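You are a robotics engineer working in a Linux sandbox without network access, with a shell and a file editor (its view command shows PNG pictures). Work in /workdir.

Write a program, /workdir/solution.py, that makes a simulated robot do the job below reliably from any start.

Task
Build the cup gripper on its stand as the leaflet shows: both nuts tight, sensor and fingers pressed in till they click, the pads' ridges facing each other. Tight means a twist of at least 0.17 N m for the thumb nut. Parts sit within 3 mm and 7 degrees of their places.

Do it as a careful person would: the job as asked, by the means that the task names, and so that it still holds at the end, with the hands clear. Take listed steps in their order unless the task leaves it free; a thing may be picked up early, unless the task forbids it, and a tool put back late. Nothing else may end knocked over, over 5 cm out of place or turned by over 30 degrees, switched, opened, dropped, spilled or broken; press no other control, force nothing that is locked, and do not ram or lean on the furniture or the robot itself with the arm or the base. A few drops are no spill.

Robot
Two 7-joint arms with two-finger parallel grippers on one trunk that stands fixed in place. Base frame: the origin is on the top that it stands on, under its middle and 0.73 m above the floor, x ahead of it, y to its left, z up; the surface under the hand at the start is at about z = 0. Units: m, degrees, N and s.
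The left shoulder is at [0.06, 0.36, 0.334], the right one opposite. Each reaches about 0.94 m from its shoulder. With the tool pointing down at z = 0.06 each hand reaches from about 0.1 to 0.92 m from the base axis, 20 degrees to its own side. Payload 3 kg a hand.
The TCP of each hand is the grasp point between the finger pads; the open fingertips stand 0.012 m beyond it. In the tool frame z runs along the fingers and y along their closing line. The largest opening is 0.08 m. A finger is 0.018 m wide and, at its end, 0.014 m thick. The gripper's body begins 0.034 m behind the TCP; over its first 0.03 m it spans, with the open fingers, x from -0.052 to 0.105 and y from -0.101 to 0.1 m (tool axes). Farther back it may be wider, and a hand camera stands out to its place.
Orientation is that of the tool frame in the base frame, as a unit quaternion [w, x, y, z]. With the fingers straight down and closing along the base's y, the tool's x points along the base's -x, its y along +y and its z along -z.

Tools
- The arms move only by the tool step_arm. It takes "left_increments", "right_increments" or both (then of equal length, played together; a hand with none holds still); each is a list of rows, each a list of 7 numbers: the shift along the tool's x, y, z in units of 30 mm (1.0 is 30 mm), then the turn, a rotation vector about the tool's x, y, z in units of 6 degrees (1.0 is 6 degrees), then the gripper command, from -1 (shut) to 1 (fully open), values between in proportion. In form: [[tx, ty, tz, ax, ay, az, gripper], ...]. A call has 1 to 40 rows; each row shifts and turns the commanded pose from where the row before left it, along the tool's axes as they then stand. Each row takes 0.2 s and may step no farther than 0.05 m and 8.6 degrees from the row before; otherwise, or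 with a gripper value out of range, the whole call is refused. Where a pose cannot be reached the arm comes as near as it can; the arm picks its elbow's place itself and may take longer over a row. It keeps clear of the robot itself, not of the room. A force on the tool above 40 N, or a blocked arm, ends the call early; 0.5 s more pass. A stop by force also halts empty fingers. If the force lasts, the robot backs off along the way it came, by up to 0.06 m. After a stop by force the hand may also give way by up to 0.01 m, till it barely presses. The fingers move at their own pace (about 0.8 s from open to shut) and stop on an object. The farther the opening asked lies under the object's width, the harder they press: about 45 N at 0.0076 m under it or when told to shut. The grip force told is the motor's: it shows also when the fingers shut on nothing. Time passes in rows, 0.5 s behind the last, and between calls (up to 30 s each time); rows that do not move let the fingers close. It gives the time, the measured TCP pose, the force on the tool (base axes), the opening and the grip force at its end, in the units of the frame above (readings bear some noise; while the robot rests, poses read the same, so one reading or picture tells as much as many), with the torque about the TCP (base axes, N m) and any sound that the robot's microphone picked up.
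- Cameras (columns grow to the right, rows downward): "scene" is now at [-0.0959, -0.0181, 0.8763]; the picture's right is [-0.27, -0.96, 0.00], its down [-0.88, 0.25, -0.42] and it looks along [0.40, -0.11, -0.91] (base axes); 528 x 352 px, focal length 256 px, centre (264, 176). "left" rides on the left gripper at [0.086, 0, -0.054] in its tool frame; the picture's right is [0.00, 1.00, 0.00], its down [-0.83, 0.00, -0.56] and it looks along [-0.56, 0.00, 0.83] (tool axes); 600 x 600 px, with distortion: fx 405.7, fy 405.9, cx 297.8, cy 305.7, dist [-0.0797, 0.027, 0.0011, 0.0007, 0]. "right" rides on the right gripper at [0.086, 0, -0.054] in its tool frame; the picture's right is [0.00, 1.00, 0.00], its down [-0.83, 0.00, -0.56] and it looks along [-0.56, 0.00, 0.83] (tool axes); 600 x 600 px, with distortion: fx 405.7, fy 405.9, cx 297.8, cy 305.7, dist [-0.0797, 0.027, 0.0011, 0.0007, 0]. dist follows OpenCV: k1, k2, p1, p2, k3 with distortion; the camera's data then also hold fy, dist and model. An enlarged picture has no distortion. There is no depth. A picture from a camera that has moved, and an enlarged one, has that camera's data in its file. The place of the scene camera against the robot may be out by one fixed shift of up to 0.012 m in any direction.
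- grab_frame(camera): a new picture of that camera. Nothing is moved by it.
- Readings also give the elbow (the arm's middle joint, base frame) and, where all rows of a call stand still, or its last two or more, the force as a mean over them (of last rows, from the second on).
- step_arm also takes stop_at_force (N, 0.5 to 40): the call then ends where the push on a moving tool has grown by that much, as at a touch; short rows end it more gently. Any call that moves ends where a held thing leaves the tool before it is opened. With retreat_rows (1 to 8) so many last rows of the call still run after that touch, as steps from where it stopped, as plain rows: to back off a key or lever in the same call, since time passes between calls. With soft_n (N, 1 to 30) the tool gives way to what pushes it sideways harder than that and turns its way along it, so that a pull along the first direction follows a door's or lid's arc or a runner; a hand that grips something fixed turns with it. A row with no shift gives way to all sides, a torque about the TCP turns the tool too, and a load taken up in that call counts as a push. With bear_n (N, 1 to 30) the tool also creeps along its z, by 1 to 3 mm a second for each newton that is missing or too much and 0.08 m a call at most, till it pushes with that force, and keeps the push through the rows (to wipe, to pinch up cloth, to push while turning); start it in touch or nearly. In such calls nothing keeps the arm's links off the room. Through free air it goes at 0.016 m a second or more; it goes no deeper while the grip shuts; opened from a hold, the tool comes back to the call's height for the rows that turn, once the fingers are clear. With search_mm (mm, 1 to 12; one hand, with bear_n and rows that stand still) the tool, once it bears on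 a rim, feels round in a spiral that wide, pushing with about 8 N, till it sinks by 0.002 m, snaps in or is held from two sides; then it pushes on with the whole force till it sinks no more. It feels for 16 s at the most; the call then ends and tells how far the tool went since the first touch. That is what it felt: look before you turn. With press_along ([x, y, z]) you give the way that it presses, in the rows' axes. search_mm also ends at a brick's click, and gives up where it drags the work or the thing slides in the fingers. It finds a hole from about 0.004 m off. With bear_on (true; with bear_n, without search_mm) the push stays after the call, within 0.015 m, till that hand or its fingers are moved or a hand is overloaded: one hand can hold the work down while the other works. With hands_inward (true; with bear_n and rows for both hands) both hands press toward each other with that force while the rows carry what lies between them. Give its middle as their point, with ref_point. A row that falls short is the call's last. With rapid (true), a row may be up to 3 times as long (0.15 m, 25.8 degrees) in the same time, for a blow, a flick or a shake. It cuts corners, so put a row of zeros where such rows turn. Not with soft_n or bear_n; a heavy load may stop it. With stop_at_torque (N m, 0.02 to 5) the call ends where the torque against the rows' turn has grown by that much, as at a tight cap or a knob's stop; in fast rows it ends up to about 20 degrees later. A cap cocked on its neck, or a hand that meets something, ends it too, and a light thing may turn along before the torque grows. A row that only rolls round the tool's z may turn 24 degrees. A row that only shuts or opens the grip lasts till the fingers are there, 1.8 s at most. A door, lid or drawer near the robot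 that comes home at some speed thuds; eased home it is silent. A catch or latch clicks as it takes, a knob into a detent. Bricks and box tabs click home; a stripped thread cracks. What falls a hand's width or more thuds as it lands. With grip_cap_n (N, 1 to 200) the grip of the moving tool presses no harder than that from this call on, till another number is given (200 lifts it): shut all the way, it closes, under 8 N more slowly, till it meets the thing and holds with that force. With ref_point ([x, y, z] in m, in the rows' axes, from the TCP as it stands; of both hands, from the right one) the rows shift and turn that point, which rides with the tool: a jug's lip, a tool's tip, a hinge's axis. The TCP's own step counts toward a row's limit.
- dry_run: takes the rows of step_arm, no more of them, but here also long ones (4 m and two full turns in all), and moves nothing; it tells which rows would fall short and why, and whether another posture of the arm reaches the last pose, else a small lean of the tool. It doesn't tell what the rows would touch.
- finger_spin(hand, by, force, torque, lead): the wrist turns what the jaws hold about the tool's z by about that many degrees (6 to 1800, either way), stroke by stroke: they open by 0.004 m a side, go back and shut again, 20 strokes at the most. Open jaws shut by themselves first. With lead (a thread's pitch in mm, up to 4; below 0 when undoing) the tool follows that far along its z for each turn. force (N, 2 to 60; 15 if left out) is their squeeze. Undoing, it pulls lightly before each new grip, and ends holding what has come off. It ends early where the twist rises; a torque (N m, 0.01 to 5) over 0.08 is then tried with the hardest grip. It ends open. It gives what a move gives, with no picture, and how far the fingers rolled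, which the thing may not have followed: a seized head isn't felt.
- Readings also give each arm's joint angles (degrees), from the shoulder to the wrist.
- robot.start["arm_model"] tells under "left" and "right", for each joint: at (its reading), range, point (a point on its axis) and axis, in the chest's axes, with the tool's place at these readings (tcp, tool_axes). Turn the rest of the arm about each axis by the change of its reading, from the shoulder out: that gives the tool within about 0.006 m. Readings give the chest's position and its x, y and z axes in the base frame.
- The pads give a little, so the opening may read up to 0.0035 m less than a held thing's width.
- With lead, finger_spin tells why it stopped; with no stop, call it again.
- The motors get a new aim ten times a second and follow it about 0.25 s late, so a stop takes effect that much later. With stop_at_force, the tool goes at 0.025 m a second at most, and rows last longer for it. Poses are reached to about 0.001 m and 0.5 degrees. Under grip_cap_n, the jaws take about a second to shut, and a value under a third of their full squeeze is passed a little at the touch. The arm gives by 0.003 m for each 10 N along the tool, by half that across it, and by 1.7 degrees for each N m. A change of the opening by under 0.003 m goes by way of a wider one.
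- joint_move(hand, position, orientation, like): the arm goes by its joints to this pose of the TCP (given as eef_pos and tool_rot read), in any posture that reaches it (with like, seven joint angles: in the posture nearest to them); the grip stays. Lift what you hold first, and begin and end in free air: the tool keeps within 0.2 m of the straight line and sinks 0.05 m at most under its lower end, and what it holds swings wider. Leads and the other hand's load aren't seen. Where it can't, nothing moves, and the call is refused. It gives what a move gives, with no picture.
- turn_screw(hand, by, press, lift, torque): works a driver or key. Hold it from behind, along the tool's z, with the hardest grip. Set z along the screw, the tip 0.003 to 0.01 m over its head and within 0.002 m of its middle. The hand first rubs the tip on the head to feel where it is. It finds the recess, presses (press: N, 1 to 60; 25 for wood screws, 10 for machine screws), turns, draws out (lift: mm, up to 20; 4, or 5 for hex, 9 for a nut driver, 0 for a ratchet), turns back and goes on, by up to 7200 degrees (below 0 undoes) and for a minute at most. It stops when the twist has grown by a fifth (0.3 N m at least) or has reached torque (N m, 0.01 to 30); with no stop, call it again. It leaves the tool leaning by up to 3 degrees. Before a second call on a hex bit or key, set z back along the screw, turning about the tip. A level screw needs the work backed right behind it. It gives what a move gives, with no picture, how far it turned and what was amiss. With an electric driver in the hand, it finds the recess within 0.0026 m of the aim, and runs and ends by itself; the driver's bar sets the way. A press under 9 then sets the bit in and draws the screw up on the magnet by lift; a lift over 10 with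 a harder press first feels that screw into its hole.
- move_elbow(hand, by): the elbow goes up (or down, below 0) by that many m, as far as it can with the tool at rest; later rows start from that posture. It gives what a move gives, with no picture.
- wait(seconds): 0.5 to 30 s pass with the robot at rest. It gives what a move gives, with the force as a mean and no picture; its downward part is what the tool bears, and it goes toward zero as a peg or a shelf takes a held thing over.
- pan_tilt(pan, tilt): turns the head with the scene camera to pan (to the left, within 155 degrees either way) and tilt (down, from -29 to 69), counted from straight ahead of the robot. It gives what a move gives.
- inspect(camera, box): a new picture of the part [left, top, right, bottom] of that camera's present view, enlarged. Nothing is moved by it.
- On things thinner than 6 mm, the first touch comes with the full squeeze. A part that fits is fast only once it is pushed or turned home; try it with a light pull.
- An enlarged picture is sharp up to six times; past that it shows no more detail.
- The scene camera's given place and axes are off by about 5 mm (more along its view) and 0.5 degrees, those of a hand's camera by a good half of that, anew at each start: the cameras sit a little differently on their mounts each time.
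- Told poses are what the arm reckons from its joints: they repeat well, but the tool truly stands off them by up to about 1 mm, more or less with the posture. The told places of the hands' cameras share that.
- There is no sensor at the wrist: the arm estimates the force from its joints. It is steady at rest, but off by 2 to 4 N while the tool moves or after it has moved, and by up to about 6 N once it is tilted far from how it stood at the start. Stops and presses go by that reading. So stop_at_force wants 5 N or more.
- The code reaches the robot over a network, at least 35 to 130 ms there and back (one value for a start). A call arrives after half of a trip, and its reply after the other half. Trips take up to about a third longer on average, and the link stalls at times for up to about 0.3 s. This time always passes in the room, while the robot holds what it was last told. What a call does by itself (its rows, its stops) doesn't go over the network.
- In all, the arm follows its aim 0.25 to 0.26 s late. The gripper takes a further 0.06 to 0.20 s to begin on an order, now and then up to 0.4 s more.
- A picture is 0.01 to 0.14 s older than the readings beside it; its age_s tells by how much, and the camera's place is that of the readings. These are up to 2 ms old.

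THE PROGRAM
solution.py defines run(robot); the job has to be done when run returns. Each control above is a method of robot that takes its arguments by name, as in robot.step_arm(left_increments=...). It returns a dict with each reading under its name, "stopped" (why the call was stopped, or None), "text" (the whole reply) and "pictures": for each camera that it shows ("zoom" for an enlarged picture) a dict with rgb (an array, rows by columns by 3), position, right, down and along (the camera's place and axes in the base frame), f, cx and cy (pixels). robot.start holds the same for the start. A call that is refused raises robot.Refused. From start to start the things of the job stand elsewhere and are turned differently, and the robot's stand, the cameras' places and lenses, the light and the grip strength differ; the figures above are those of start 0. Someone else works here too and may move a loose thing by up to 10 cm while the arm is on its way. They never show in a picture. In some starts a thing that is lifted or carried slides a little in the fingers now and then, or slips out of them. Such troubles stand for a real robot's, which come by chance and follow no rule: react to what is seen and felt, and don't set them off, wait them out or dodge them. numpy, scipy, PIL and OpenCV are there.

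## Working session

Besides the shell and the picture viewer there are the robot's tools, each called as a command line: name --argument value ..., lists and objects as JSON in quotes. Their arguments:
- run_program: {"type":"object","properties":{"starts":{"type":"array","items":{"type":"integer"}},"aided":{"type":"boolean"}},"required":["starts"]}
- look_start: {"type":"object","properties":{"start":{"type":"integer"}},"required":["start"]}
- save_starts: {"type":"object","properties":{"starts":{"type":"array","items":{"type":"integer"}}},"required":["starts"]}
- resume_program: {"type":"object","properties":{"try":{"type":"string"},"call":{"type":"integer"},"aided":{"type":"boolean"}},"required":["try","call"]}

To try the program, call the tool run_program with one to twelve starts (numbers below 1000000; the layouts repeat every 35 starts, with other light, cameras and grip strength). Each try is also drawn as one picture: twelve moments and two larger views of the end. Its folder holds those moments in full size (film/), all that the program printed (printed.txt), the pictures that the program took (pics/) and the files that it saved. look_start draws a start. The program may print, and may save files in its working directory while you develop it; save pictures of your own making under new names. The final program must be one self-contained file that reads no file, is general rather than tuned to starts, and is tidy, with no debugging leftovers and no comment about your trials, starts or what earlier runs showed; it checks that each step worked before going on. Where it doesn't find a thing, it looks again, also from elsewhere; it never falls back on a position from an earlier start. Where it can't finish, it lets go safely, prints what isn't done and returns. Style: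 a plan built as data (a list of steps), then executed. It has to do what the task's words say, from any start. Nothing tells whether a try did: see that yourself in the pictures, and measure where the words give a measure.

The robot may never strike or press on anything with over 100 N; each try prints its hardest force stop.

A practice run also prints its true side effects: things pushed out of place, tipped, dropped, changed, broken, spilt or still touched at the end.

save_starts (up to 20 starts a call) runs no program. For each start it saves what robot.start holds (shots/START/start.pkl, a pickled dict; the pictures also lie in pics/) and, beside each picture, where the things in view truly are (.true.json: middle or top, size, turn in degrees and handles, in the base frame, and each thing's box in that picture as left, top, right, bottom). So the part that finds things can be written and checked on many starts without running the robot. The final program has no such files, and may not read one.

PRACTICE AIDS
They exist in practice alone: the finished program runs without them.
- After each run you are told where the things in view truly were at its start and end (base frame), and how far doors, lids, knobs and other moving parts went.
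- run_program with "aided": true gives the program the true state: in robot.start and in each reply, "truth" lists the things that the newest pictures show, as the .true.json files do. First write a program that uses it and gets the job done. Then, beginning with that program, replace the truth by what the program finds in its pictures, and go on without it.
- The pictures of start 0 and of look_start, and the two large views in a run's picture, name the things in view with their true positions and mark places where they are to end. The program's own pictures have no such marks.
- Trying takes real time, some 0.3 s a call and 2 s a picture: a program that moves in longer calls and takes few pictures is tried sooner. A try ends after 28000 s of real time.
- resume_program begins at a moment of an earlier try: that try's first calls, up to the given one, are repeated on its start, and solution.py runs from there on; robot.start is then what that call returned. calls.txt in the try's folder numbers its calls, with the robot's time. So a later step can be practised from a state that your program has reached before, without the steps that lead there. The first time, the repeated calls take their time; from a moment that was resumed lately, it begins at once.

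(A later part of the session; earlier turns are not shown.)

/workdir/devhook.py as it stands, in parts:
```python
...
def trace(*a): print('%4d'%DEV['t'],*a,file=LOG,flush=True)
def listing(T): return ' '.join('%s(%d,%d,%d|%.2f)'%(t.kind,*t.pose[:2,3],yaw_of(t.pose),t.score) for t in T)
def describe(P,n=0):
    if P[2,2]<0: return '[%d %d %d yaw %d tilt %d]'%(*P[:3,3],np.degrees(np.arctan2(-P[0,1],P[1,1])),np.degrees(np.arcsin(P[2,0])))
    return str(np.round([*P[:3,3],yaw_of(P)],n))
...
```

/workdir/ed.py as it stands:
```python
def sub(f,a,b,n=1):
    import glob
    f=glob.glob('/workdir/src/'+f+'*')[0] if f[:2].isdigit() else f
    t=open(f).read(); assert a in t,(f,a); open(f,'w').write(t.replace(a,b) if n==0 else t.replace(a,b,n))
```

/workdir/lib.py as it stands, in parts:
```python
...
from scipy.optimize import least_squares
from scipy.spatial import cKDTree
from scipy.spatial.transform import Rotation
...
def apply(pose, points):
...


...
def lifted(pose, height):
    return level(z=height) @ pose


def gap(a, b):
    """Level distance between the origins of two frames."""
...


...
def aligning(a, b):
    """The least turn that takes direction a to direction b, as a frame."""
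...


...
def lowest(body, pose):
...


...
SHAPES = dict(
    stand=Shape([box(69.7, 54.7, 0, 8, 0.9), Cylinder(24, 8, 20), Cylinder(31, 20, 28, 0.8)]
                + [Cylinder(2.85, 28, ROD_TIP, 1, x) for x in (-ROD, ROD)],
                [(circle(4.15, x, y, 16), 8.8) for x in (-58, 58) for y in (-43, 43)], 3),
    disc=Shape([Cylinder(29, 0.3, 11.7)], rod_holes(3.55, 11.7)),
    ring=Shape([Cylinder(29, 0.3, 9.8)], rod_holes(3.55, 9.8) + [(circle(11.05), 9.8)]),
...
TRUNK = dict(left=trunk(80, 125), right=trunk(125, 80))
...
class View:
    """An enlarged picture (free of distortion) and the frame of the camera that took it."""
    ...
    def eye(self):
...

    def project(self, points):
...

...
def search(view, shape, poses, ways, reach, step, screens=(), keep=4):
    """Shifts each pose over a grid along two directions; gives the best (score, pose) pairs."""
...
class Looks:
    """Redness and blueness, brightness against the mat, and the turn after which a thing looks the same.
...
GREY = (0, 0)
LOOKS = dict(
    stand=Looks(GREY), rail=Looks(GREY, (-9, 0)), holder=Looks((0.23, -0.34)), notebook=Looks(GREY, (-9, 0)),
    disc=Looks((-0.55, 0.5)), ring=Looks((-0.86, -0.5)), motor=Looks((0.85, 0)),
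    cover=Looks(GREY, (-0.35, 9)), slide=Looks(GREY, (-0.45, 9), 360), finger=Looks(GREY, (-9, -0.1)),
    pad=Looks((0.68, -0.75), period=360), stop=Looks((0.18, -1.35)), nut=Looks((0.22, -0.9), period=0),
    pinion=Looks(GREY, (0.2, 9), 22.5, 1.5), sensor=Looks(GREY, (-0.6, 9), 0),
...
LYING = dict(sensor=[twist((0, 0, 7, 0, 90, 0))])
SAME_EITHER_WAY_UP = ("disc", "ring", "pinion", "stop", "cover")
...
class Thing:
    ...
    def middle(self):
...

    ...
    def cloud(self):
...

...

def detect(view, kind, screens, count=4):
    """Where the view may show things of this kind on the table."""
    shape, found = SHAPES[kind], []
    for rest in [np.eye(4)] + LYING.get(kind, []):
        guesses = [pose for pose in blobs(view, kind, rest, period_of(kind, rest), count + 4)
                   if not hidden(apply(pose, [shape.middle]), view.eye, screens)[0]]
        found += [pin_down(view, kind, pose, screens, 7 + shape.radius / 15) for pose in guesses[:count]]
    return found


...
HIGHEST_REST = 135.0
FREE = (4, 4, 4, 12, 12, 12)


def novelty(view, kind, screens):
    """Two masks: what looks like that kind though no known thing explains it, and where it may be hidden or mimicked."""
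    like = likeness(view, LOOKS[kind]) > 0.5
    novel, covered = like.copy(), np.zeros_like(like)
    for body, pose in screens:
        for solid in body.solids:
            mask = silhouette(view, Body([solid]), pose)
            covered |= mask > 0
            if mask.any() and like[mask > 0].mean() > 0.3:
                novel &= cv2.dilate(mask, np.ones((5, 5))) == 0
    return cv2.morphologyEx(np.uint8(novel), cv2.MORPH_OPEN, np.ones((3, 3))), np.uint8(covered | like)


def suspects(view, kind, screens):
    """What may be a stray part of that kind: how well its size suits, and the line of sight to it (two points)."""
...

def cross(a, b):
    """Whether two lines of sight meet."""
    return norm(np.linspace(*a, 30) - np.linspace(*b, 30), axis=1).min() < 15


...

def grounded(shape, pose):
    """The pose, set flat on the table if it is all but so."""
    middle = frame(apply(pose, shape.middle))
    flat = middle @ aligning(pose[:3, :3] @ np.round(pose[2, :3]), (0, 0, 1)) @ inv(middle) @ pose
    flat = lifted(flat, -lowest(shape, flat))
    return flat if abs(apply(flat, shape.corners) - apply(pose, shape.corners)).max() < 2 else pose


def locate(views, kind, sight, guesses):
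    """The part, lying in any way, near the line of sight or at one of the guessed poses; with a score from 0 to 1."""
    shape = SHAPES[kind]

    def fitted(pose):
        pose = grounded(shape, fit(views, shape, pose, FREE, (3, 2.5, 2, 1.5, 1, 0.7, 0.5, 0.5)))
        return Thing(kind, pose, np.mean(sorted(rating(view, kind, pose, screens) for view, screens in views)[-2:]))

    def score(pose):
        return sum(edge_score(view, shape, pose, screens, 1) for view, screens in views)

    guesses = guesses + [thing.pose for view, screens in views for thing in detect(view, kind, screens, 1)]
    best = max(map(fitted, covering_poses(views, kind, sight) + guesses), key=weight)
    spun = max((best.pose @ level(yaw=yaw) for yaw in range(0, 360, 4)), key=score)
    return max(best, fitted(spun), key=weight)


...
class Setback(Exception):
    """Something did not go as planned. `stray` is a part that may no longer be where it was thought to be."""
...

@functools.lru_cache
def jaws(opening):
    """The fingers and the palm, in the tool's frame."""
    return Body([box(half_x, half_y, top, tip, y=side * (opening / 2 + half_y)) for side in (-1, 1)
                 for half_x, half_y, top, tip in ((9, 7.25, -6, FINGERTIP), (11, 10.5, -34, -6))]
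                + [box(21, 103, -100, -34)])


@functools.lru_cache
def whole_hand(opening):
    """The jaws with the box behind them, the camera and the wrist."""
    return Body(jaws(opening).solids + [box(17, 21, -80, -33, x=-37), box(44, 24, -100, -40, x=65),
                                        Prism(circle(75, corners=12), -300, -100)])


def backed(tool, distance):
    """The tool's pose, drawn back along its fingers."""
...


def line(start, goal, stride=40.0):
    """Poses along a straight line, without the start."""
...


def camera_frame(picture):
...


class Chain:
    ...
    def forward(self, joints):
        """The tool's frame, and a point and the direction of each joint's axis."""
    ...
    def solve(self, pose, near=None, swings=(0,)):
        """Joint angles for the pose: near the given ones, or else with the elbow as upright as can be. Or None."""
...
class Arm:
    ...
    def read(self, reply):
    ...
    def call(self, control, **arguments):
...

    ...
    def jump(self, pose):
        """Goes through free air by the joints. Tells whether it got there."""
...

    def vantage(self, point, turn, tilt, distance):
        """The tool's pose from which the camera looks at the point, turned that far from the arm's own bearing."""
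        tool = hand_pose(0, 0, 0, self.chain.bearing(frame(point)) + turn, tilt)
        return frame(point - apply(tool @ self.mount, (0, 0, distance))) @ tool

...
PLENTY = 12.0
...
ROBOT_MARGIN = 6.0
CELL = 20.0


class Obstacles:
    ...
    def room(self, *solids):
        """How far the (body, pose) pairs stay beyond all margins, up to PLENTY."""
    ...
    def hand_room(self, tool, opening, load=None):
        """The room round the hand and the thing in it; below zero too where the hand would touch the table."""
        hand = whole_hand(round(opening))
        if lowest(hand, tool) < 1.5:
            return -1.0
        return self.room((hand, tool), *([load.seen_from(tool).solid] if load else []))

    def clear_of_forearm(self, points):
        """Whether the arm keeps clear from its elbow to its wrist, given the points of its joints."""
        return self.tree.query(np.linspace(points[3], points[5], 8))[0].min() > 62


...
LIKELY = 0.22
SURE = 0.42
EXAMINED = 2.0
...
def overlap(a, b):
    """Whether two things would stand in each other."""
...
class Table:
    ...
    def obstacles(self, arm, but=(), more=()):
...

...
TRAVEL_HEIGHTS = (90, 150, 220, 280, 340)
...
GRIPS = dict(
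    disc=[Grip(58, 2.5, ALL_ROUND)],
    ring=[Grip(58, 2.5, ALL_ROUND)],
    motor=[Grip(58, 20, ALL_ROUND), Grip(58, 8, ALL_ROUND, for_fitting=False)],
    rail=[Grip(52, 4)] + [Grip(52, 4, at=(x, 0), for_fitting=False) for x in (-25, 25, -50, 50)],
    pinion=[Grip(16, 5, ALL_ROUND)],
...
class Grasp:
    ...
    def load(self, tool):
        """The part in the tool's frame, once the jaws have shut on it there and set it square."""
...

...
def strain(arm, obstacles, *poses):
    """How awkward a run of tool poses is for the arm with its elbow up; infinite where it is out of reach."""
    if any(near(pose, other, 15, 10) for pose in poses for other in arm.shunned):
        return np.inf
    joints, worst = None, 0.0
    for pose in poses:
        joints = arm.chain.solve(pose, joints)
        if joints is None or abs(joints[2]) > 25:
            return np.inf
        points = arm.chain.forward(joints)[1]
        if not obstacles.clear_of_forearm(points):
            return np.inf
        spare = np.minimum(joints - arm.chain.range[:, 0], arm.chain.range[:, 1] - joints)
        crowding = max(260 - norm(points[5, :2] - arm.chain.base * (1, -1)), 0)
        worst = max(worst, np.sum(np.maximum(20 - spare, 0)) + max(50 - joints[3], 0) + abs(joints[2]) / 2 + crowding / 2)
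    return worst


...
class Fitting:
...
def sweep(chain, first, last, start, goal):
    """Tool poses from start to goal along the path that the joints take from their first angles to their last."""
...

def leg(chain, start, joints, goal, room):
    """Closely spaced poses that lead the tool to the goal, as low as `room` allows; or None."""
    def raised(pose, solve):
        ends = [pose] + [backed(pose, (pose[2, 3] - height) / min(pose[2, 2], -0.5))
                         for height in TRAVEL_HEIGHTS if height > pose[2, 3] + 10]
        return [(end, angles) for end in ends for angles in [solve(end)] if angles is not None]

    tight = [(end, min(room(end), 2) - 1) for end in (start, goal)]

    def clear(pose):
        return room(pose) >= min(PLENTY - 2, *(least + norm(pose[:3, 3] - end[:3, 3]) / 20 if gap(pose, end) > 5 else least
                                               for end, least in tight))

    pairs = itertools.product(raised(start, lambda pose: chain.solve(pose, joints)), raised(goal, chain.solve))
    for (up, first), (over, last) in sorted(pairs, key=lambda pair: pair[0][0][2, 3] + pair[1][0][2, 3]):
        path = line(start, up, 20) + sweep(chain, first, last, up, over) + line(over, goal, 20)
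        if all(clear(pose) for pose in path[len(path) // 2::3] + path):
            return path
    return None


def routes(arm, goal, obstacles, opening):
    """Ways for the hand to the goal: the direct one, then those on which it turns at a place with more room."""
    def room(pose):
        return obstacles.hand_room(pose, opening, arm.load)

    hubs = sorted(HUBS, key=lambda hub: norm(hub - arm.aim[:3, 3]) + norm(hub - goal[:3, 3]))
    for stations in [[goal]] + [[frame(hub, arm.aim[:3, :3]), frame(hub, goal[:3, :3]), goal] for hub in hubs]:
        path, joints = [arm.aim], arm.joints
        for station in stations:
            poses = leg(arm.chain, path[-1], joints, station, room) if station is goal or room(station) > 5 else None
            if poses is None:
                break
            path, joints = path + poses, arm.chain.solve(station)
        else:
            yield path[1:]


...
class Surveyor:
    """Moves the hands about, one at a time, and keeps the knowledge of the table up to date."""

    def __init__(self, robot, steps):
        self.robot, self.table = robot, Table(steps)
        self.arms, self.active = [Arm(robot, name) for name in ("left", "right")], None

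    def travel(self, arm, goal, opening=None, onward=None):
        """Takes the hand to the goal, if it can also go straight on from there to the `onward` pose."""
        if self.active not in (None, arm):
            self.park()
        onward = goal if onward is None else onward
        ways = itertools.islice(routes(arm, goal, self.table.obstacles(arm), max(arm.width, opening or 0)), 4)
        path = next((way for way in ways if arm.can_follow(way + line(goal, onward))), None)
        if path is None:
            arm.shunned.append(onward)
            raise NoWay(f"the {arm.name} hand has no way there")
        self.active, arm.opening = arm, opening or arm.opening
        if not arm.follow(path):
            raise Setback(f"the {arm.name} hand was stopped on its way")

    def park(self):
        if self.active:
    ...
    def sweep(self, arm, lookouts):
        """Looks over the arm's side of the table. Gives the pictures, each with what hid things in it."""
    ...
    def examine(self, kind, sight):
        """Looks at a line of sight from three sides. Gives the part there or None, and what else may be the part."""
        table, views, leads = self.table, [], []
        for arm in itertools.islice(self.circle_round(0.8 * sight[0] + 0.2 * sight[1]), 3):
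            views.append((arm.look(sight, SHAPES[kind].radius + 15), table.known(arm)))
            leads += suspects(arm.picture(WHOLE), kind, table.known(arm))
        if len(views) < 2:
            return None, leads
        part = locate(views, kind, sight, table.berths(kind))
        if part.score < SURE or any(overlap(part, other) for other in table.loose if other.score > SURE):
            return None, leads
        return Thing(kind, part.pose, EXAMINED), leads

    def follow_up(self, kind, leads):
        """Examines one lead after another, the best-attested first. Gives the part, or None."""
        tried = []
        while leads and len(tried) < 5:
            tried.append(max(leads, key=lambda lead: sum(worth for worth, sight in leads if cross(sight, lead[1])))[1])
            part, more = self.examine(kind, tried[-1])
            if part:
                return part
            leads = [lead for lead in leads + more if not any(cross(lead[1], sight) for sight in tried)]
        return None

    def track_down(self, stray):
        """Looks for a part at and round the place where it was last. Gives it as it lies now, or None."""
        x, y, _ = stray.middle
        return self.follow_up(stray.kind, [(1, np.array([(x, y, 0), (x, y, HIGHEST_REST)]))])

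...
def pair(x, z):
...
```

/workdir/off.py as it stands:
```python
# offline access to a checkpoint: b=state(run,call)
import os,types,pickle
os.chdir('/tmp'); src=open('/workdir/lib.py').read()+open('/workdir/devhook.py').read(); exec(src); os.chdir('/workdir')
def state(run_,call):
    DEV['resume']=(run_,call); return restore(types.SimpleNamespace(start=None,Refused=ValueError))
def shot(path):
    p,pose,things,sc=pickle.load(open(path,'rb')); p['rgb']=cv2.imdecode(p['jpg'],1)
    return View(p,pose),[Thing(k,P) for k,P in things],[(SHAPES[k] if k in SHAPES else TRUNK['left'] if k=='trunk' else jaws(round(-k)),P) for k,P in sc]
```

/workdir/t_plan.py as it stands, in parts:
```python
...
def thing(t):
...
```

View /tmp/m.png

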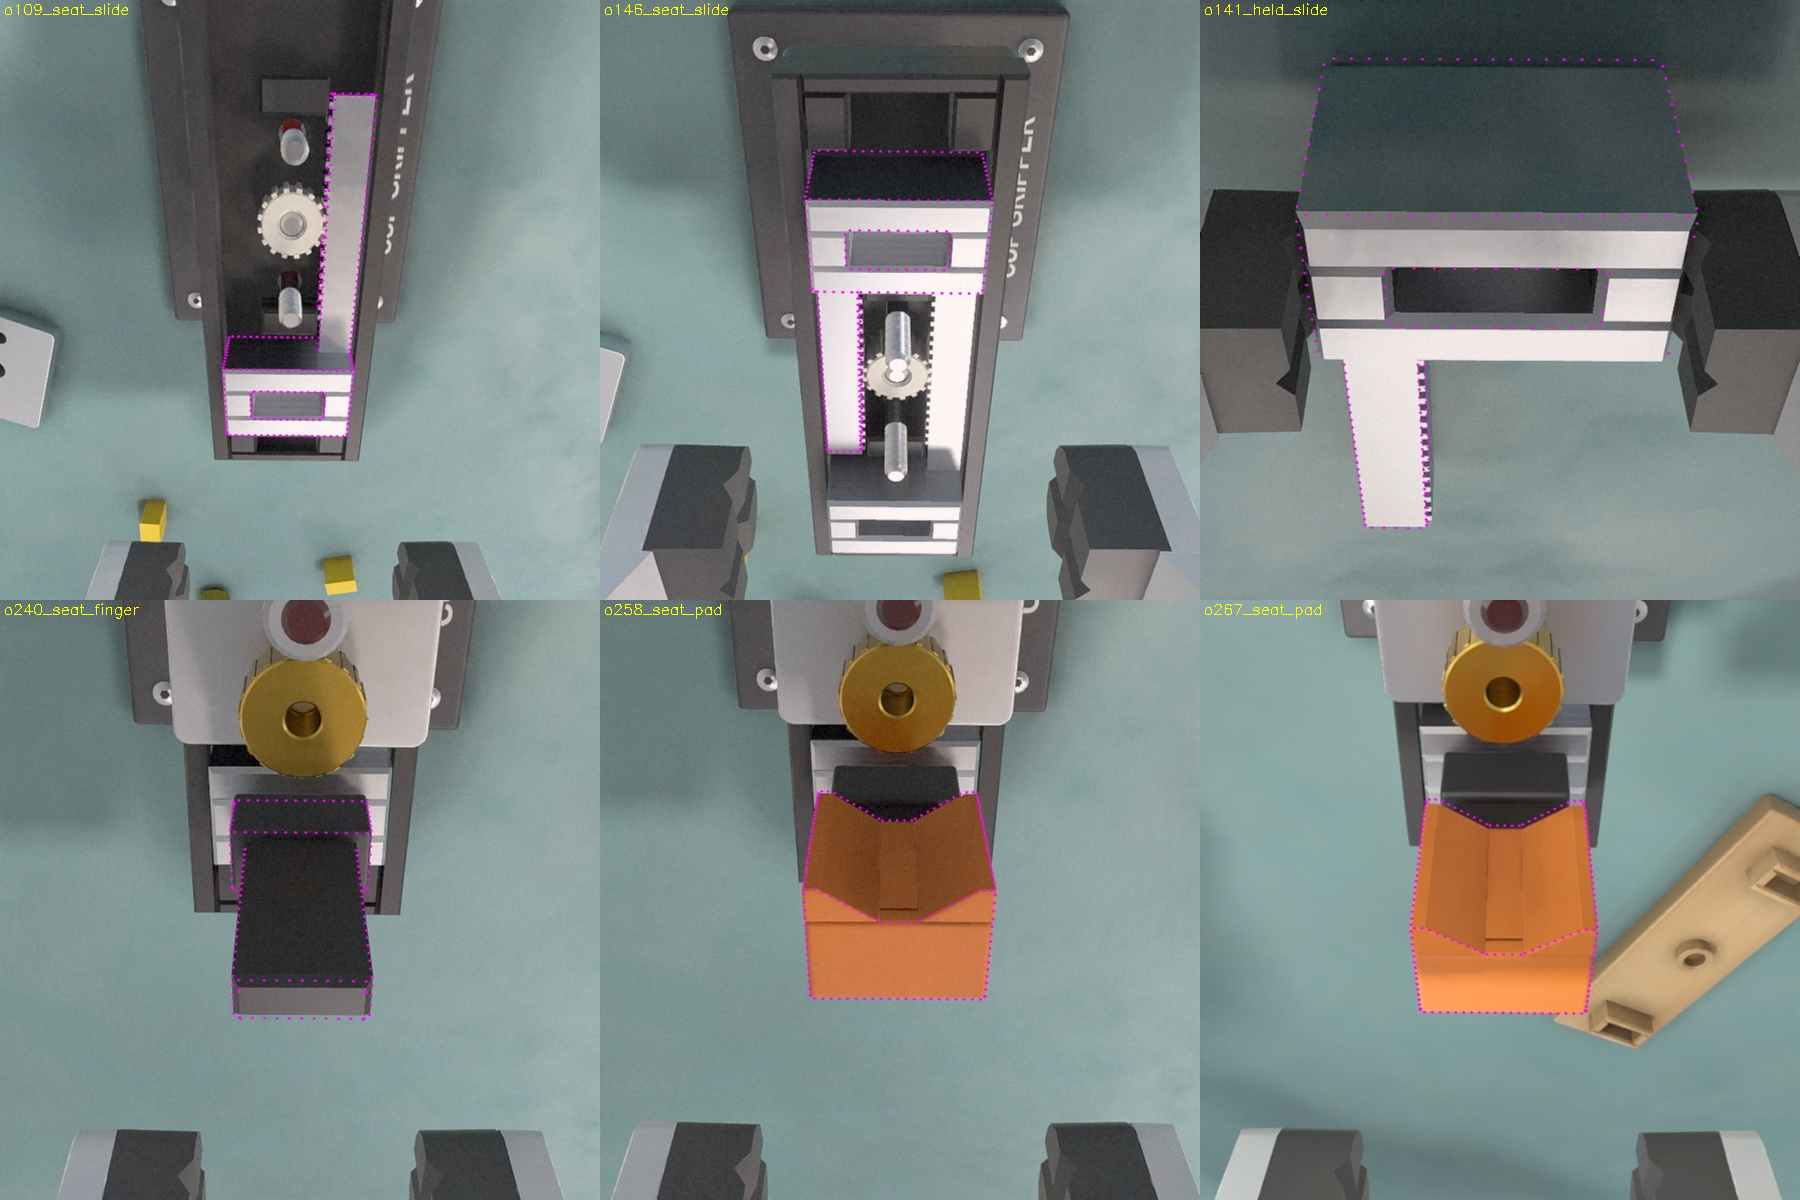

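```bash
cd /workdir && grep -A4 'located finger' runs/029_start57/log.txt | grep -E 'located|o[0-9]+_locate' | cut -c1-60 | tr '\n' ' ' | sed 's/located/\n/g' | cut -c1-200
```

```text
1526   
 finger(232,206,-102|0.29) [ 0.99 -0.12  0.1   1526    # o237_locate_finger 1526    # o238_locate_finger 1526    # o239_locate_finger 1577   
 finger(242,212,-141|0.37) [ 0.32 -0.47  0.82  1577    # o240_locate_finger 1577    # o241_locate_finger 1577    # o242_locate_finger 1618   
 finger(393,-217,108|0.65) [-0.01  0.    1.    1618    # o246_locate_finger 1618    # o247_locate_finger 1618    # o248_locate_finger 1748   
 finger(276,233,-62|0.28) [-0.44  0.35  0.82   1748    # o282_locate_finger 1748    # o283_locate_finger 1748    # o284_locate_finger 1776   
 finger(550,-119,-134|0.37) [-0.09 -0.25 -0.96 1776    # o285_locate_finger 1776    # o286_locate_finger 1776    # o287_locate_finger 1822   
 finger(553,-138,1|0.13) [-0.  0.  1.  0.] 3 [ 1822    # o288_locate_finger 1822    # o289_locate_finger 1822    # o290_locate_finger 1863   
 finger(551,-137,-176|0.15) [-0.  0.  1.  0.]  1863    # o291_locate_finger 1863    # o292_locate_finger 1863    # o293_locate_finger 1954   
 finger(547,-123,-114|0.28) [-0.12 -0.24 -0.96 1954    # o326_locate_finger 1954    # o327_locate_finger 1954    # o328_locate_finger 1995   
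 finger(558,-128,-88|0.14) [0. 0. 1. 0.] 3 [ 6 1995    # o329_locate_finger 1995    # o330_locate_finger 1995    # o331_locate_finger 2033   
 finger(562,-195,14|0.28) [ 0.62 -0.25 -0.74 8 2033    # o332_locate_finger 2033    # o333_locate_finger 2033    # o334_locate_finger 2070   
 finger(224,203,-54|0.44) [ 0.98 -0.19 -0.02   2070    # o335_locate_finger 2070    # o336_locate_finger 2070    # o337_locate_finger 2184   
 finger(651,409,113|0.03) [-0. -0.  1.  0.] 3  2184    # o349_locate_finger 2184    # o350_locate_finger 2184    # o351_locate_finger 2212   
 finger(347,215,93|0.70) [-0.01  1.   -0.07 16 2212    # o352_locate_finger 2212    # o353_locate_finger 2212    # o354_locate_finger 
```

```bash
cd /workdir/runs/029_start57 && python3 ../../mont.py /tmp/m.png 6 300 1 o23[789]*.jpg o24[012]*.jpg o28[234]*.jpg o33[567]*.jpg o35[234]*.jpg o24[678]*.jpg o24[45]*.jpg o25[01]*.jpg
```

```text
(no output)
```

View /tmp/m.png

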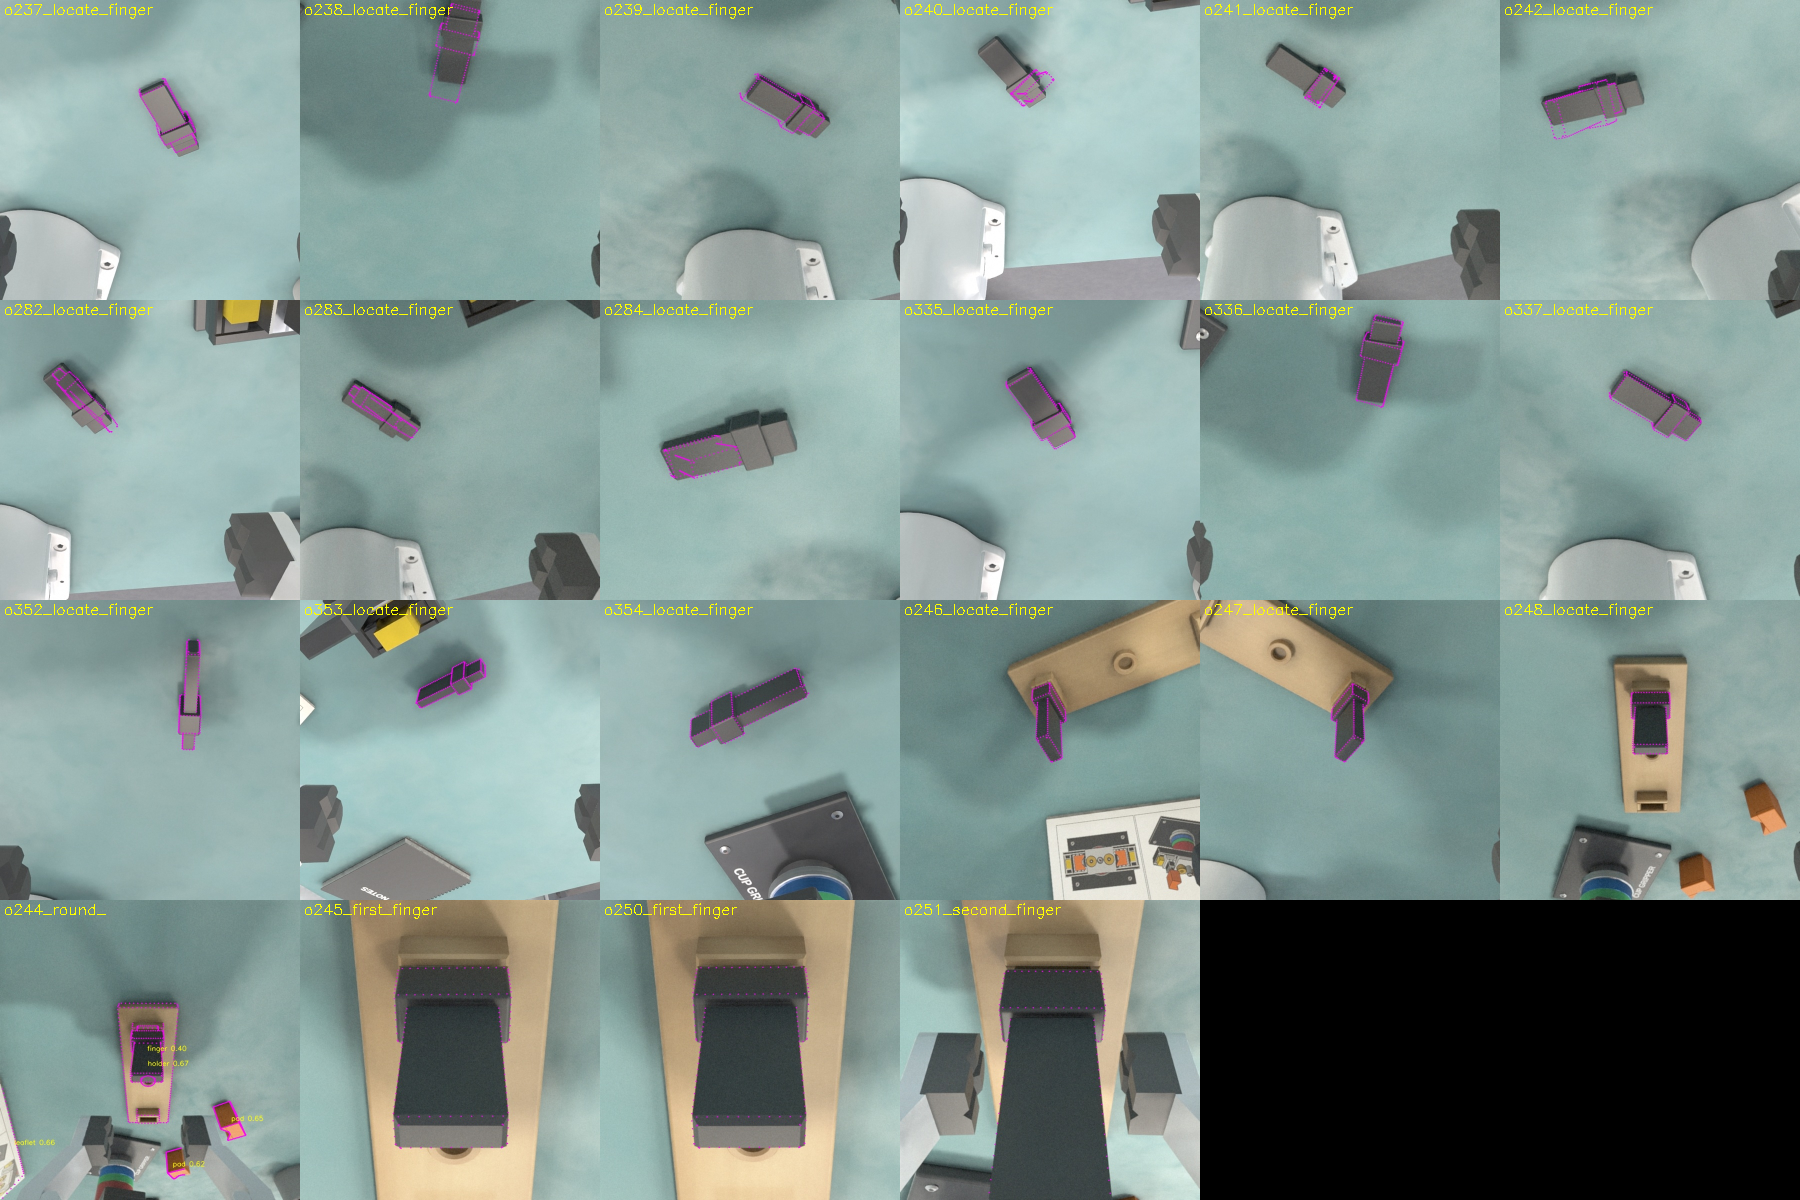

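```bash
cd /workdir && export OMP_NUM_THREADS=1 && awk '($1>=2091 && $1<=2123)' runs/029_start57/log.txt | grep ' dry ' | sed -E 's/row ([0-9]+)(, [0-9]+)+/row \1../' | cut -c1-260 | sort | uniq -c | sort -rn | head -12; cat > /tmp/a.py <<'E'
exec(open('/workdir/off.py').read())
import time
b=state('029_start57',1456)
arm=b.arms[1]; t=b.table
print(describe(arm.aim),arm.joints,arm.chain.solve(arm.aim))
ob=t.obstacles(arm)
pts=arm.chain.forward(arm.joints)[1]; print(pts, ob.tree.query(np.linspace(pts[3],pts[5],8))[0].min())
for way in itertools.islice(routes(arm,arm.parking,ob,80),2):
    j=arm.joints
    for p in way[::4]:
        j2=arm.chain.solve(p,j)
        if j2 is None: print(describe(p),None); continue
        j=j2; pts=arm.chain.forward(j)[1]
        print(describe(p),j.astype(int),round(ob.tree.query(np.linspace(pts[3],pts[5],8))[0].min()),round(ob.hand_room(p,80)))
    print()
E
python3 /tmp/a.py
```

```text
[487 330 68 yaw 179 tilt 71] [  56.9   70.2   19.8   62.9 -106.1   70.9  -53.8] [ 79.72  70.4  -19.97  62.78 -71.79  53.21 -53.97]
[[  59.8  -359.9   334.1 ]
 [  59.8  -359.9   334.1 ]
 [ 222.14 -110.84  441.2 ]
 [ 213.17  -73.49  368.18]
 [ 307.41  259.81  182.97]
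 [ 307.41  259.81  182.97]
 [ 392.89  330.75  100.07]] 115.2365203817326
```

```bash
cd /workdir && export OMP_NUM_THREADS=1 && cat > /tmp/a.py <<'E'
import glob,json,cv2,numpy as np
out=[]
for f in glob.glob('/workdir/runs/029_start57/pics/*.png')+glob.glob('/workdir/runs/025*/pics/*.png'):
    im=cv2.imread(f); 
    if im is None: continue
    b,g,r=[im[...,i].astype(float) for i in range(3)]
    blue=((b>1.35*r)&(b>1.15*g)&(b>70)).mean()
    out.append((blue,f))
for b,f in sorted(out)[::-1][:12]:
    try: j=json.load(open(f[:-4]+'.json')); print(round(b,2),f[14:],np.round(j['position'],2),np.round(j['along'],2))
    except Exception as e: print(round(b,2),f,'nojson')
E
python3 /tmp/a.py
```

```text
0.35 029_start57/pics/136_zoom.png [ 0.09 -0.05  0.07] [ 0.28  0.49 -0.83]
0.34 029_start57/pics/130_zoom.png [ 0.09 -0.05  0.14] [ 0.26  0.5  -0.83]
0.32 029_start57/pics/192_zoom.png [0.48 0.11 0.22] [-0.41 -0.4  -0.82]
0.31 029_start57/pics/139_zoom.png [ 0.09 -0.05  0.07] [ 0.28  0.49 -0.83]
0.3 029_start57/pics/188_zoom.png [0.48 0.11 0.21] [-0.41 -0.4  -0.82]
0.27 029_start57/pics/172_zoom.png [ 0.2  -0.02  0.14] [-0.47  0.31 -0.82]
0.26 029_start57/pics/178_zoom.png [ 0.2  -0.02  0.07] [-0.47  0.31 -0.82]
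0.2 029_start57/pics/197_zoom.png [0.42 0.11 0.19] [-0.42 -0.4  -0.82]
0.19 029_start57/pics/181_zoom.png [ 0.2  -0.02  0.07] [-0.47  0.31 -0.82]
0.19 029_start57/pics/193_zoom.png [0.48 0.11 0.22] [-0.41 -0.4  -0.82]
0.15 029_start57/pics/207_zoom.png [0.42 0.11 0.2 ] [-0.41 -0.4  -0.82]
0.09 029_start57/pics/263_zoom.png [ 0.41 -0.02  0.23] [-0.    0.38 -0.93]
```

```bash
cd /workdir && export OMP_NUM_THREADS=1 && cat > /tmp/a.py <<'E'
exec(open('/workdir/off.py').read())
ims=[]
for s in (1,24):
    p=pickle.load(open('/workdir/shots/%d/start.pkl'%s,'rb'))['pictures']['scene']; v=View(p,camera_frame(p))
    im=cv2.resize(p['rgb'][:,:,::-1],None,fx=2,fy=2,interpolation=cv2.INTER_CUBIC)
    def ln(a,b,c):
        q=(v.project(np.array([a,b],float))*2+.5).astype(int); cv2.line(im,tuple(q[0].tolist()),tuple(q[1].tolist()),c,1)
    for sg in (1,-1):
        for y in (600,800,1000):
            ln((0,sg*y,0),(760,sg*y,0),(0,0,255)); ln((0,sg*y,-730),(760,sg*y,-730),(0,255,255))
    ln((760,-600,0),(760,600,0),(0,0,255)); ln((850,-1500,-730),(850,1500,-730),(0,255,255))
    ims.append(im)
cv2.imwrite('/tmp/m.png',np.vstack(ims))
E
python3 /tmp/a.py
```

```text
(no output)
```

View /tmp/m.png

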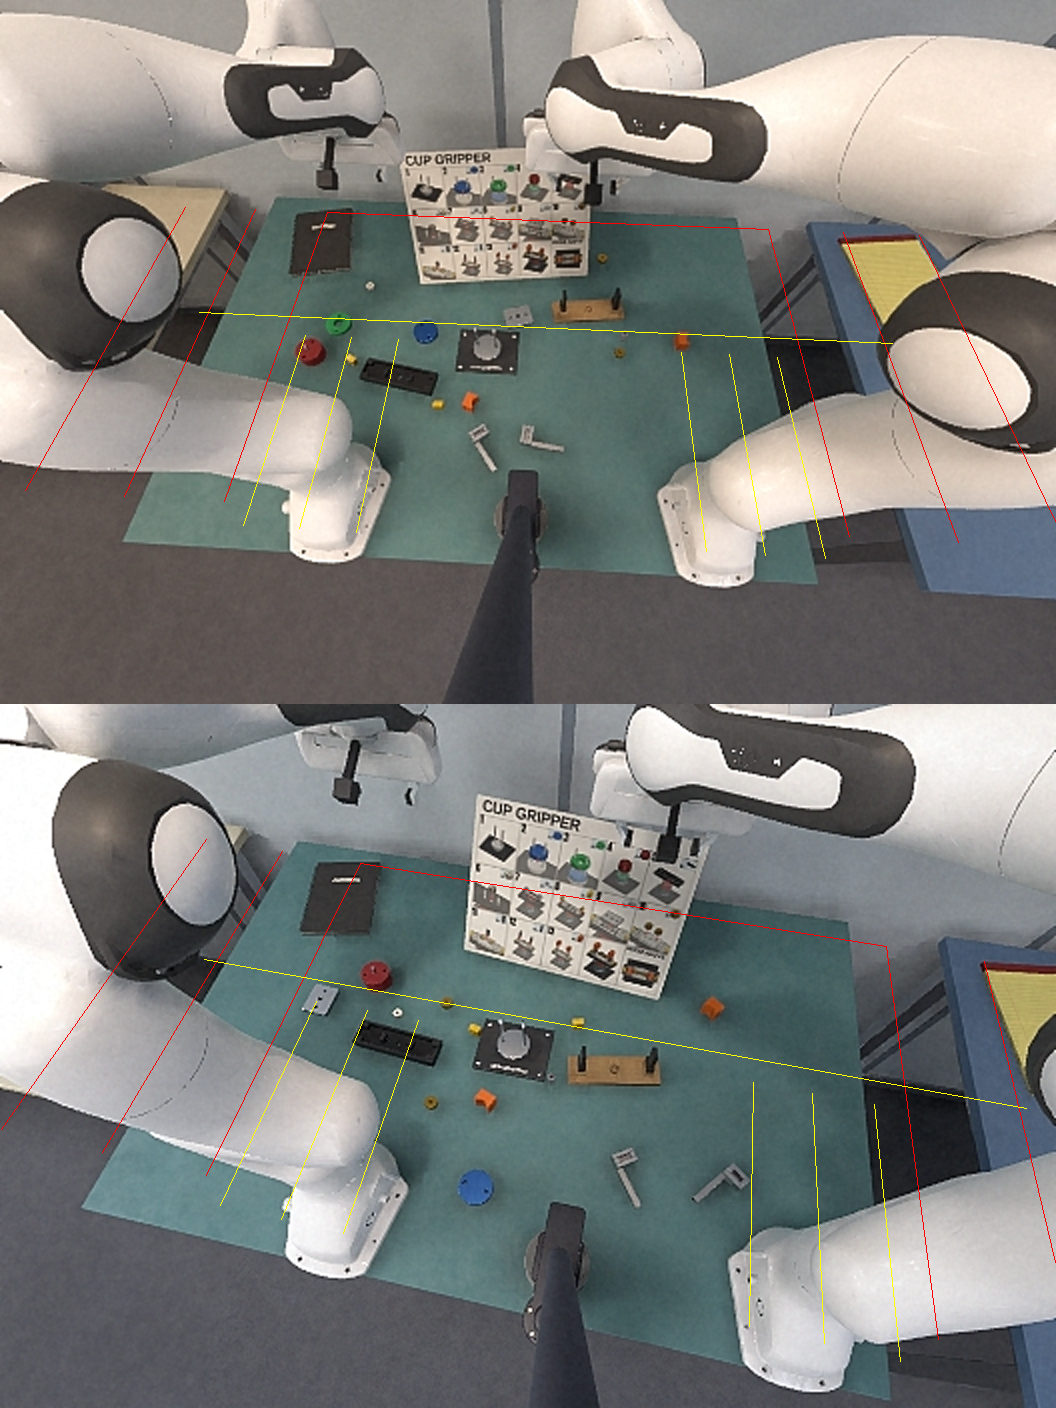

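```bash
cd /workdir
cat > /tmp/e.py <<'E'
exec(open('/workdir/ed.py').read())
sub('00','from scipy.spatial import cKDTree','from scipy.spatial import ConvexHull, cKDTree')
# room
sub('50','CELL = 20.0\n','CELL = 20.0\nWALL = 810.0\n')
sub('50','''below zero too where the hand would touch the table."""
        hand = whole_hand(round(opening))
        if lowest(hand, tool) < 1.5:''','''below zero too where the hand would touch the table or the wall."""
        hand = whole_hand(round(opening))
        corners = apply(tool, hand.corners)
        if corners[:, 2].min() < 1.5 or corners[:, 0].max() > WALL:''')
sub('50','''    def clear_of_forearm(self, points):
        """Whether the arm keeps clear from its elbow to its wrist, given the points of its joints."""
        return self.tree.query(np.linspace(points[3], points[5], 8))[0].min() > 62''','''    def forearm_room(self, points):
        """The room round the arm from its elbow to its wrist, given the points of its joints."""
        return self.tree.query(np.linspace(points[3], points[5], 8))[0].min() - 62''')
sub('60','''        if not obstacles.clear_of_forearm(points):
            return np.inf
''','''        room = obstacles.forearm_room(points)
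        if room < 0:
            return np.inf
''')
sub('60','''crowding = max(260 - norm(points[5, :2] - arm.chain.base * (1, -1)), 0)''','''crowding = max(260 - norm(points[5, :2] - arm.chain.base * (1, -1)), 90 - room, 0)''')
t=open('/workdir/src/60_planning.py').read()
t=t[:t.index('def leg(')]+'''def risings(pose):
    """The pose itself and poses above it: back along the fingers, and straight up too if the hand leans far."""
    rises = [height - pose[2, 3] for height in TRAVEL_HEIGHTS if height > pose[2, 3] + 10]
    return ([pose] + [backed(pose, rise / max(-pose[2, 2], 0.5)) for rise in rises]
            + [lifted(pose, rise) for rise in rises if pose[2, 2] > -0.8])


def forearm_passes(chain, joints, path, obstacles):
    """Whether the forearm keeps well clear along the path, or at least as clear as it is at the path's ends."""
    rooms = []
    for pose in path[:-1:3] + path[-1:]:
        solved = chain.solve(pose, joints)
        joints = joints if solved is None else solved
        rooms.append(obstacles.forearm_room(chain.forward(joints)[1]))
    return min(rooms) > min(rooms[0], rooms[-1], 50) - 10


def leg(chain, start, joints, goal, obstacles, room):
    """Closely spaced poses that lead the tool to the goal, as low as `room` allows; or None."""
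    ups = [(up, first) for up in risings(start) for first in [chain.solve(up, joints)] if first is not None]
    overs = [(over, last) for over in risings(goal) for last in [chain.solve(over)] if last is not None]
    tight = [(end, min(room(end), 2) - 1) for end in (start, goal)]

    def clear(pose):
        return room(pose) >= min(PLENTY - 2, *(least + norm(pose[:3, 3] - end[:3, 3]) / 20 if gap(pose, end) > 5 else least
                                               for end, least in tight))

    for (up, first), (over, last) in sorted(itertools.product(ups, overs), key=lambda pair: pair[0][0][2, 3] + pair[1][0][2, 3]):
        path = line(start, up, 20) + sweep(chain, first, last, up, over) + line(over, goal, 20)
        if all(clear(pose) for pose in path[len(path) // 2::3] + path) and forearm_passes(chain, joints, path, obstacles):
            return path
    return None


'''+t[t.index('def routes('):]
t=t.replace('''            poses = leg(arm.chain, path[-1], joints, station, room) if station is goal or room(station) > 5 else None
            if poses is None:''','''            poses = (station is goal or room(station) > 5) and leg(arm.chain, path[-1], joints, station, obstacles, room)
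            if not poses:''')
open('/workdir/src/60_planning.py','w').write(t)
# arm
sub('40','''    def vantage(self''','''    def straighten(self):
        """Raises the elbow again, which sags aside on long ways. The tool stays where it is."""
        for _ in range(3):
            if abs(self.joints[2]) > 30:
                self.call("move_elbow", hand=self.name, by=0.3)
        if abs(self.joints[2]) > 60 and self.aim[2, 3] > 300 and not self.load:
            self.jump(self.aim)
        trace("   # joints", self.name, self.joints)  # dev

    def vantage(self''')
sub('70','''            raise Setback(f"the {arm.name} hand was stopped on its way")
''','''            raise Setback(f"the {arm.name} hand was stopped on its way")
        arm.straighten()
''')
# locate
sub('35','finger=Looks(GREY, (-9, -0.1))','finger=Looks(GREY, (-9, 0.3))')
sub('35','''def detect(view, kind, screens, count=4):
    """Where the view may show things of this kind on the table."""
    shape, found = SHAPES[kind], []
    for rest in [np.eye(4)] + LYING.get(kind, []):''','''def detect(view, kind, screens, count=4, rests=()):
    """Where the view may show things of this kind on the table, lying as they usually do or in one of those `rests`."""
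    shape, found = SHAPES[kind], []
    for rest in rests or [np.eye(4)] + LYING.get(kind, []):''')
sub('37','FREE = (4, 4, 4, 12, 12, 12)\n','FREE = (4, 4, 4, 12, 12, 12)\nSTEEP = [SHAPES["leaflet"], *TRUNK.values()]\n')
sub('37','''if mask.any() and like[mask > 0].mean() > 0.3:''','''if mask.any() and (body in STEEP or like[mask > 0].mean() > 0.3):''')
sub('37','''def cross(a, b):''','''def plumb_line(thing):
    return np.array([(*thing.middle[:2], z) for z in (0, HIGHEST_REST)])


def cross(a, b):''')
sub('37','''def grounded(shape, pose):''','''@functools.lru_cache
def all_rests(kind):
    """The ways in which a part can lie on the table."""
    shape, found = SHAPES[kind], {}
    period = 1 if isinstance(shape.solids[0], Cylinder) else LOOKS[kind].period
    for x, y, z, _ in ConvexHull(shape.corners).equations:
        pose = aligning((x, y, z), (0, 0, -1))
        pose = lifted(pose, -lowest(shape, pose))
        corners, centre = apply(pose, shape.corners), apply(pose, shape.cloud.mean(axis=0))
        feet = cv2.convexHull(np.float32(corners[corners[:, 2] < 0.3, :2]))
        if cv2.pointPolygonTest(feet, centre[:2], True) > 0 and not (kind in SAME_EITHER_WAY_UP and z > 0.5):
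            found.setdefault((round(z, 1), round(np.degrees(np.arctan2(y, x))) % period * (abs(z) < 0.999)), pose)
    return list(found.values())


def grounded(shape, pose):''')
sub('37','for thing in detect(view, kind, screens, 1)]','for thing in detect(view, kind, screens, 1, all_rests(kind))]')
sub('70','''        if part.score < SURE or any(overlap(part, other) for other in table.loose if other.score > SURE):
            return None, leads
        return Thing(kind, part.pose, EXAMINED), leads
''','''        if part.score < LIKELY or any(overlap(part, other) for other in table.loose if other.score > SURE):
            return None, leads
        return (Thing(kind, part.pose, EXAMINED), leads) if part.score > SURE else (None, leads + [(3, plumb_line(part))])
''')
sub('70','''        tried = []
        while leads and len(tried) < 5:
            tried.append(max(leads, key=lambda lead: sum(worth for worth, sight in leads if cross(sight, lead[1])))[1])
            part, more = self.examine(kind, tried[-1])
            if part:
                return part
            leads = [lead for lead in leads + more if not any(cross(lead[1], sight) for sight in tried)]
        return None
''','''        def promise(sight):
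            return (sum(worth for worth, other in leads if cross(sight, other))
                    * 0.3 ** sum(cross(sight, blank) for blank in self.blanks[kind]))

        for _ in range(5):
            if not leads:
                break
            sight = max((sight for _, sight in leads), key=promise)
            part, more = self.examine(kind, sight)
            if part:
                return part
            self.blanks[kind].append(sight)
            leads = [lead for lead in leads + more if not cross(lead[1], sight)]
        return None
''')
sub('70','''        x, y, _ = stray.middle
        return self.follow_up(stray.kind, [(1, np.array([(x, y, 0), (x, y, HIGHEST_REST)]))])''','''        self.blanks[stray.kind].clear()
        return self.follow_up(stray.kind, [(1, plumb_line(stray))])''')
sub('70','''and keeps the knowledge of the table up to date."""
''','''and keeps the knowledge of the table up to date.

    `blanks` holds the lines of sight along which a kind of part was sought in vain."""
''')
sub('70','''for name in ("left", "right")], None
''','''for name in ("left", "right")], None
        self.blanks = collections.defaultdict(list)
''')
E
python3 /tmp/e.py && ./build.sh lib.py && export OMP_NUM_THREADS=1 && cat > t_loc.py <<'E'
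exec(open('/workdir/off.py').read())
import glob,re,time
if len(sys.argv)<2:
  for k in GRIPS: print(k,[np.round(p[2,:3],2).tolist() for p in all_rests(k)])
for run_ in sys.argv[1:]:
    L=open('/workdir/runs/%s/log.txt'%run_).read().split('\n')
    for i,l in enumerate(L):
        m=re.search(r'located (\w+)\((.*?)\) \[(.*?)\] (\d) \[(.*?)\]',l)
        if not m: continue
        kind,n=m[1],int(m[4]); sight=np.array(m[5].split(),float).reshape(2,3)
        views=[]
        for f in L[i+1:i+1+n]:
            v,_,sc=shot('/workdir/runs/%s/%s.pkl'%(run_,f.split()[-1])); views.append((v,sc))
        t=time.time(); p=locate(views,kind,sight,[])
        print(l[:5],'was',m[2],'now',listing([p]),p.pose[2],'%.0fs'%(time.time()-t),[len(suspects(v,kind,sc)) for v,sc in views],flush=True)
E
python3 t_loc.py; timeout 500 python3 t_loc.py 029_start57 029_start55 029_start68 029_start52
```

```text
disc [[0.95, 0.32, 0.0], [0.0, 0.0, 1.0]]
ring [[0.95, 0.32, 0.0], [0.0, 0.0, 1.0]]
motor [[-0.38, 0.43, -0.82], [0.07, 1.0, -0.0], [0.0, 0.0, 1.0], [-0.0, 0.0, -1.0]]
rail [[0.0, 0.0, 1.0], [0.99, 0.0, 0.12], [0.0, 1.0, 0.0], [-1.0, 0.0, 0.0], [-0.0, 0.0, -1.0]]
pinion [[-0.71, -0.71, 0.0], [0.0, 0.0, 1.0]]
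slide [[0.0, 0.0, 1.0], [1.0, 0.0, 0.0], [0.0, 1.0, 0.0], [-0.38, -0.92, -0.0], [-0.17, 0.0, -0.98]]
stop [[0.0, 1.0, 0.0], [0.0, 0.0, 1.0], [-1.0, 0.0, 0.0]]
cover [[0.0, -1.0, 0.0], [1.0, 0.0, 0.0], [0.0, 0.0, 1.0]]
nut [[-0.88, 0.47, -0.0], [-0.0, 0.0, -1.0], [-0.77, 0.08, 0.63], [0.0, 0.0, 1.0]]
sensor [[-0.88, 0.47, 0.0], [0.0, 0.0, 1.0], [-0.0, 0.0, -1.0]]
finger [[0.0, 1.0, -0.07], [-0.0, 0.0, -1.0], [1.0, 0.0, -0.07], [0.0, 0.0, 1.0]]
pad [[0.0, 0.0, 1.0], [-1.0, 0.0, 0.0], [0.0, 1.0, 0.0], [0.0, -1.0, 0.0], [-0.0, 0.0, -1.0], [1.0, 0.0, 0.0]]
 225  was 131,30,-168|0.71 now disc(131,30,11|0.66) [ 0.   0.   1.  -0.3] 5s [1, 2, 1]
 822  was 513,-269,-107|0.33 now nut(521,-275,147|0.44) [-0.71  0.    0.71  4.95] 4s [1, 0, 1]
 851  was 513,-269,176|0.33 now nut(519,-279,150|0.27) [-0.82  0.24  0.51  9.15] 3s [1, 0, 0]
 873  was 574,-105,-103|0.08 now nut(527,-154,-29|0.08) [ -0.86  -0.24   0.45 116.88] 2s [0, 0]
1526  was 232,206,-102|0.29 now finger(224,202,4|0.69) [ 1.   -0.03 -0.06  8.36] 7s [1, 0, 1]
1577  was 242,212,-141|0.37 now finger(224,203,166|0.54) [-1.  0.  0.  7.] 7s [1, 1, 1]
1618  was 393,-217,108|0.65 now finger(395,-223,107|0.38) [-0.1  -0.01  0.99 12.93] 6s [1, 1, 0]
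1748  was 276,233,-62|0.28 now finger(224,203,18|0.71) [ 1.   -0.01 -0.05  7.91] 7s [1, 1, 1]
1776  was 550,-119,-134|0.37 now finger(548,-140,-121|0.32) [ 0.05  0.13  0.99 55.82] 5s [0, 0, 0]
1822  was 553,-138,1|0.13 now finger(559,-197,-10|0.32) [ 0.32 -0.18  0.93 62.89] 4s [0, 0, 0]
1863  was 551,-137,-176|0.15 now finger(548,-156,116|0.41) [ 0.43 -0.62  0.65 74.93] 5s [0, 0, 0]
1954  was 547,-123,-114|0.28 now finger(538,-7,172|0.13) [-0.16 -0.86 -0.48 98.27] 5s [0, 0, 0]
1995  was 558,-128,-88|0.14 now finger(556,-147,124|0.27) [ 0.22 -0.51  0.83 58.72] 4s [0, 0, 0]
2033  was 562,-195,14|0.28 now finger(537,-224,-3|0.28) [ 0.67 -0.73 -0.14 68.35] 5s [0, 0, 0]
2070  was 224,203,-54|0.44 now finger(224,202,9|0.68) [ 1.   -0.02 -0.07  8.21] 7s [1, 0, 1]
2184  was 651,409,113|0.03 now finger(530,110,-3|0.14) [ 0.05  0.08 -1.   72.76] 5s [0, 0, 0]
2212  was 347,215,93|0.70 now finger(347,215,93|0.69) [-0.01  1.   -0.07 16.52] 6s [1, 1, 1]
 189  was 408,-195,115|0.81 now disc(408,-195,115|0.77) [ 0.   0.   1.  -0.3] 5s [1, 1, 1]
 219  was 324,-225,125|0.33 now disc(324,-225,125|0.32) [ 0.   0.   1.  -0.3] 4s [1, 1, 1]
 257  was 323,-225,125|0.78 now disc(323,-225,125|0.75) [ 0.  -0.   1.  -0.3] 5s [1, 1, 1]
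1125  was 475,-433,72|0.64 now finger(482,-437,79|0.31) [-0.14 -0.21  0.97 26.58] 6s [1, 1, 2]
 281  was 410,533,65|0.70 now ring(410,533,65|0.61) [-0.  -0.   1.  -0.3] 4s [1, 1, 1]
```

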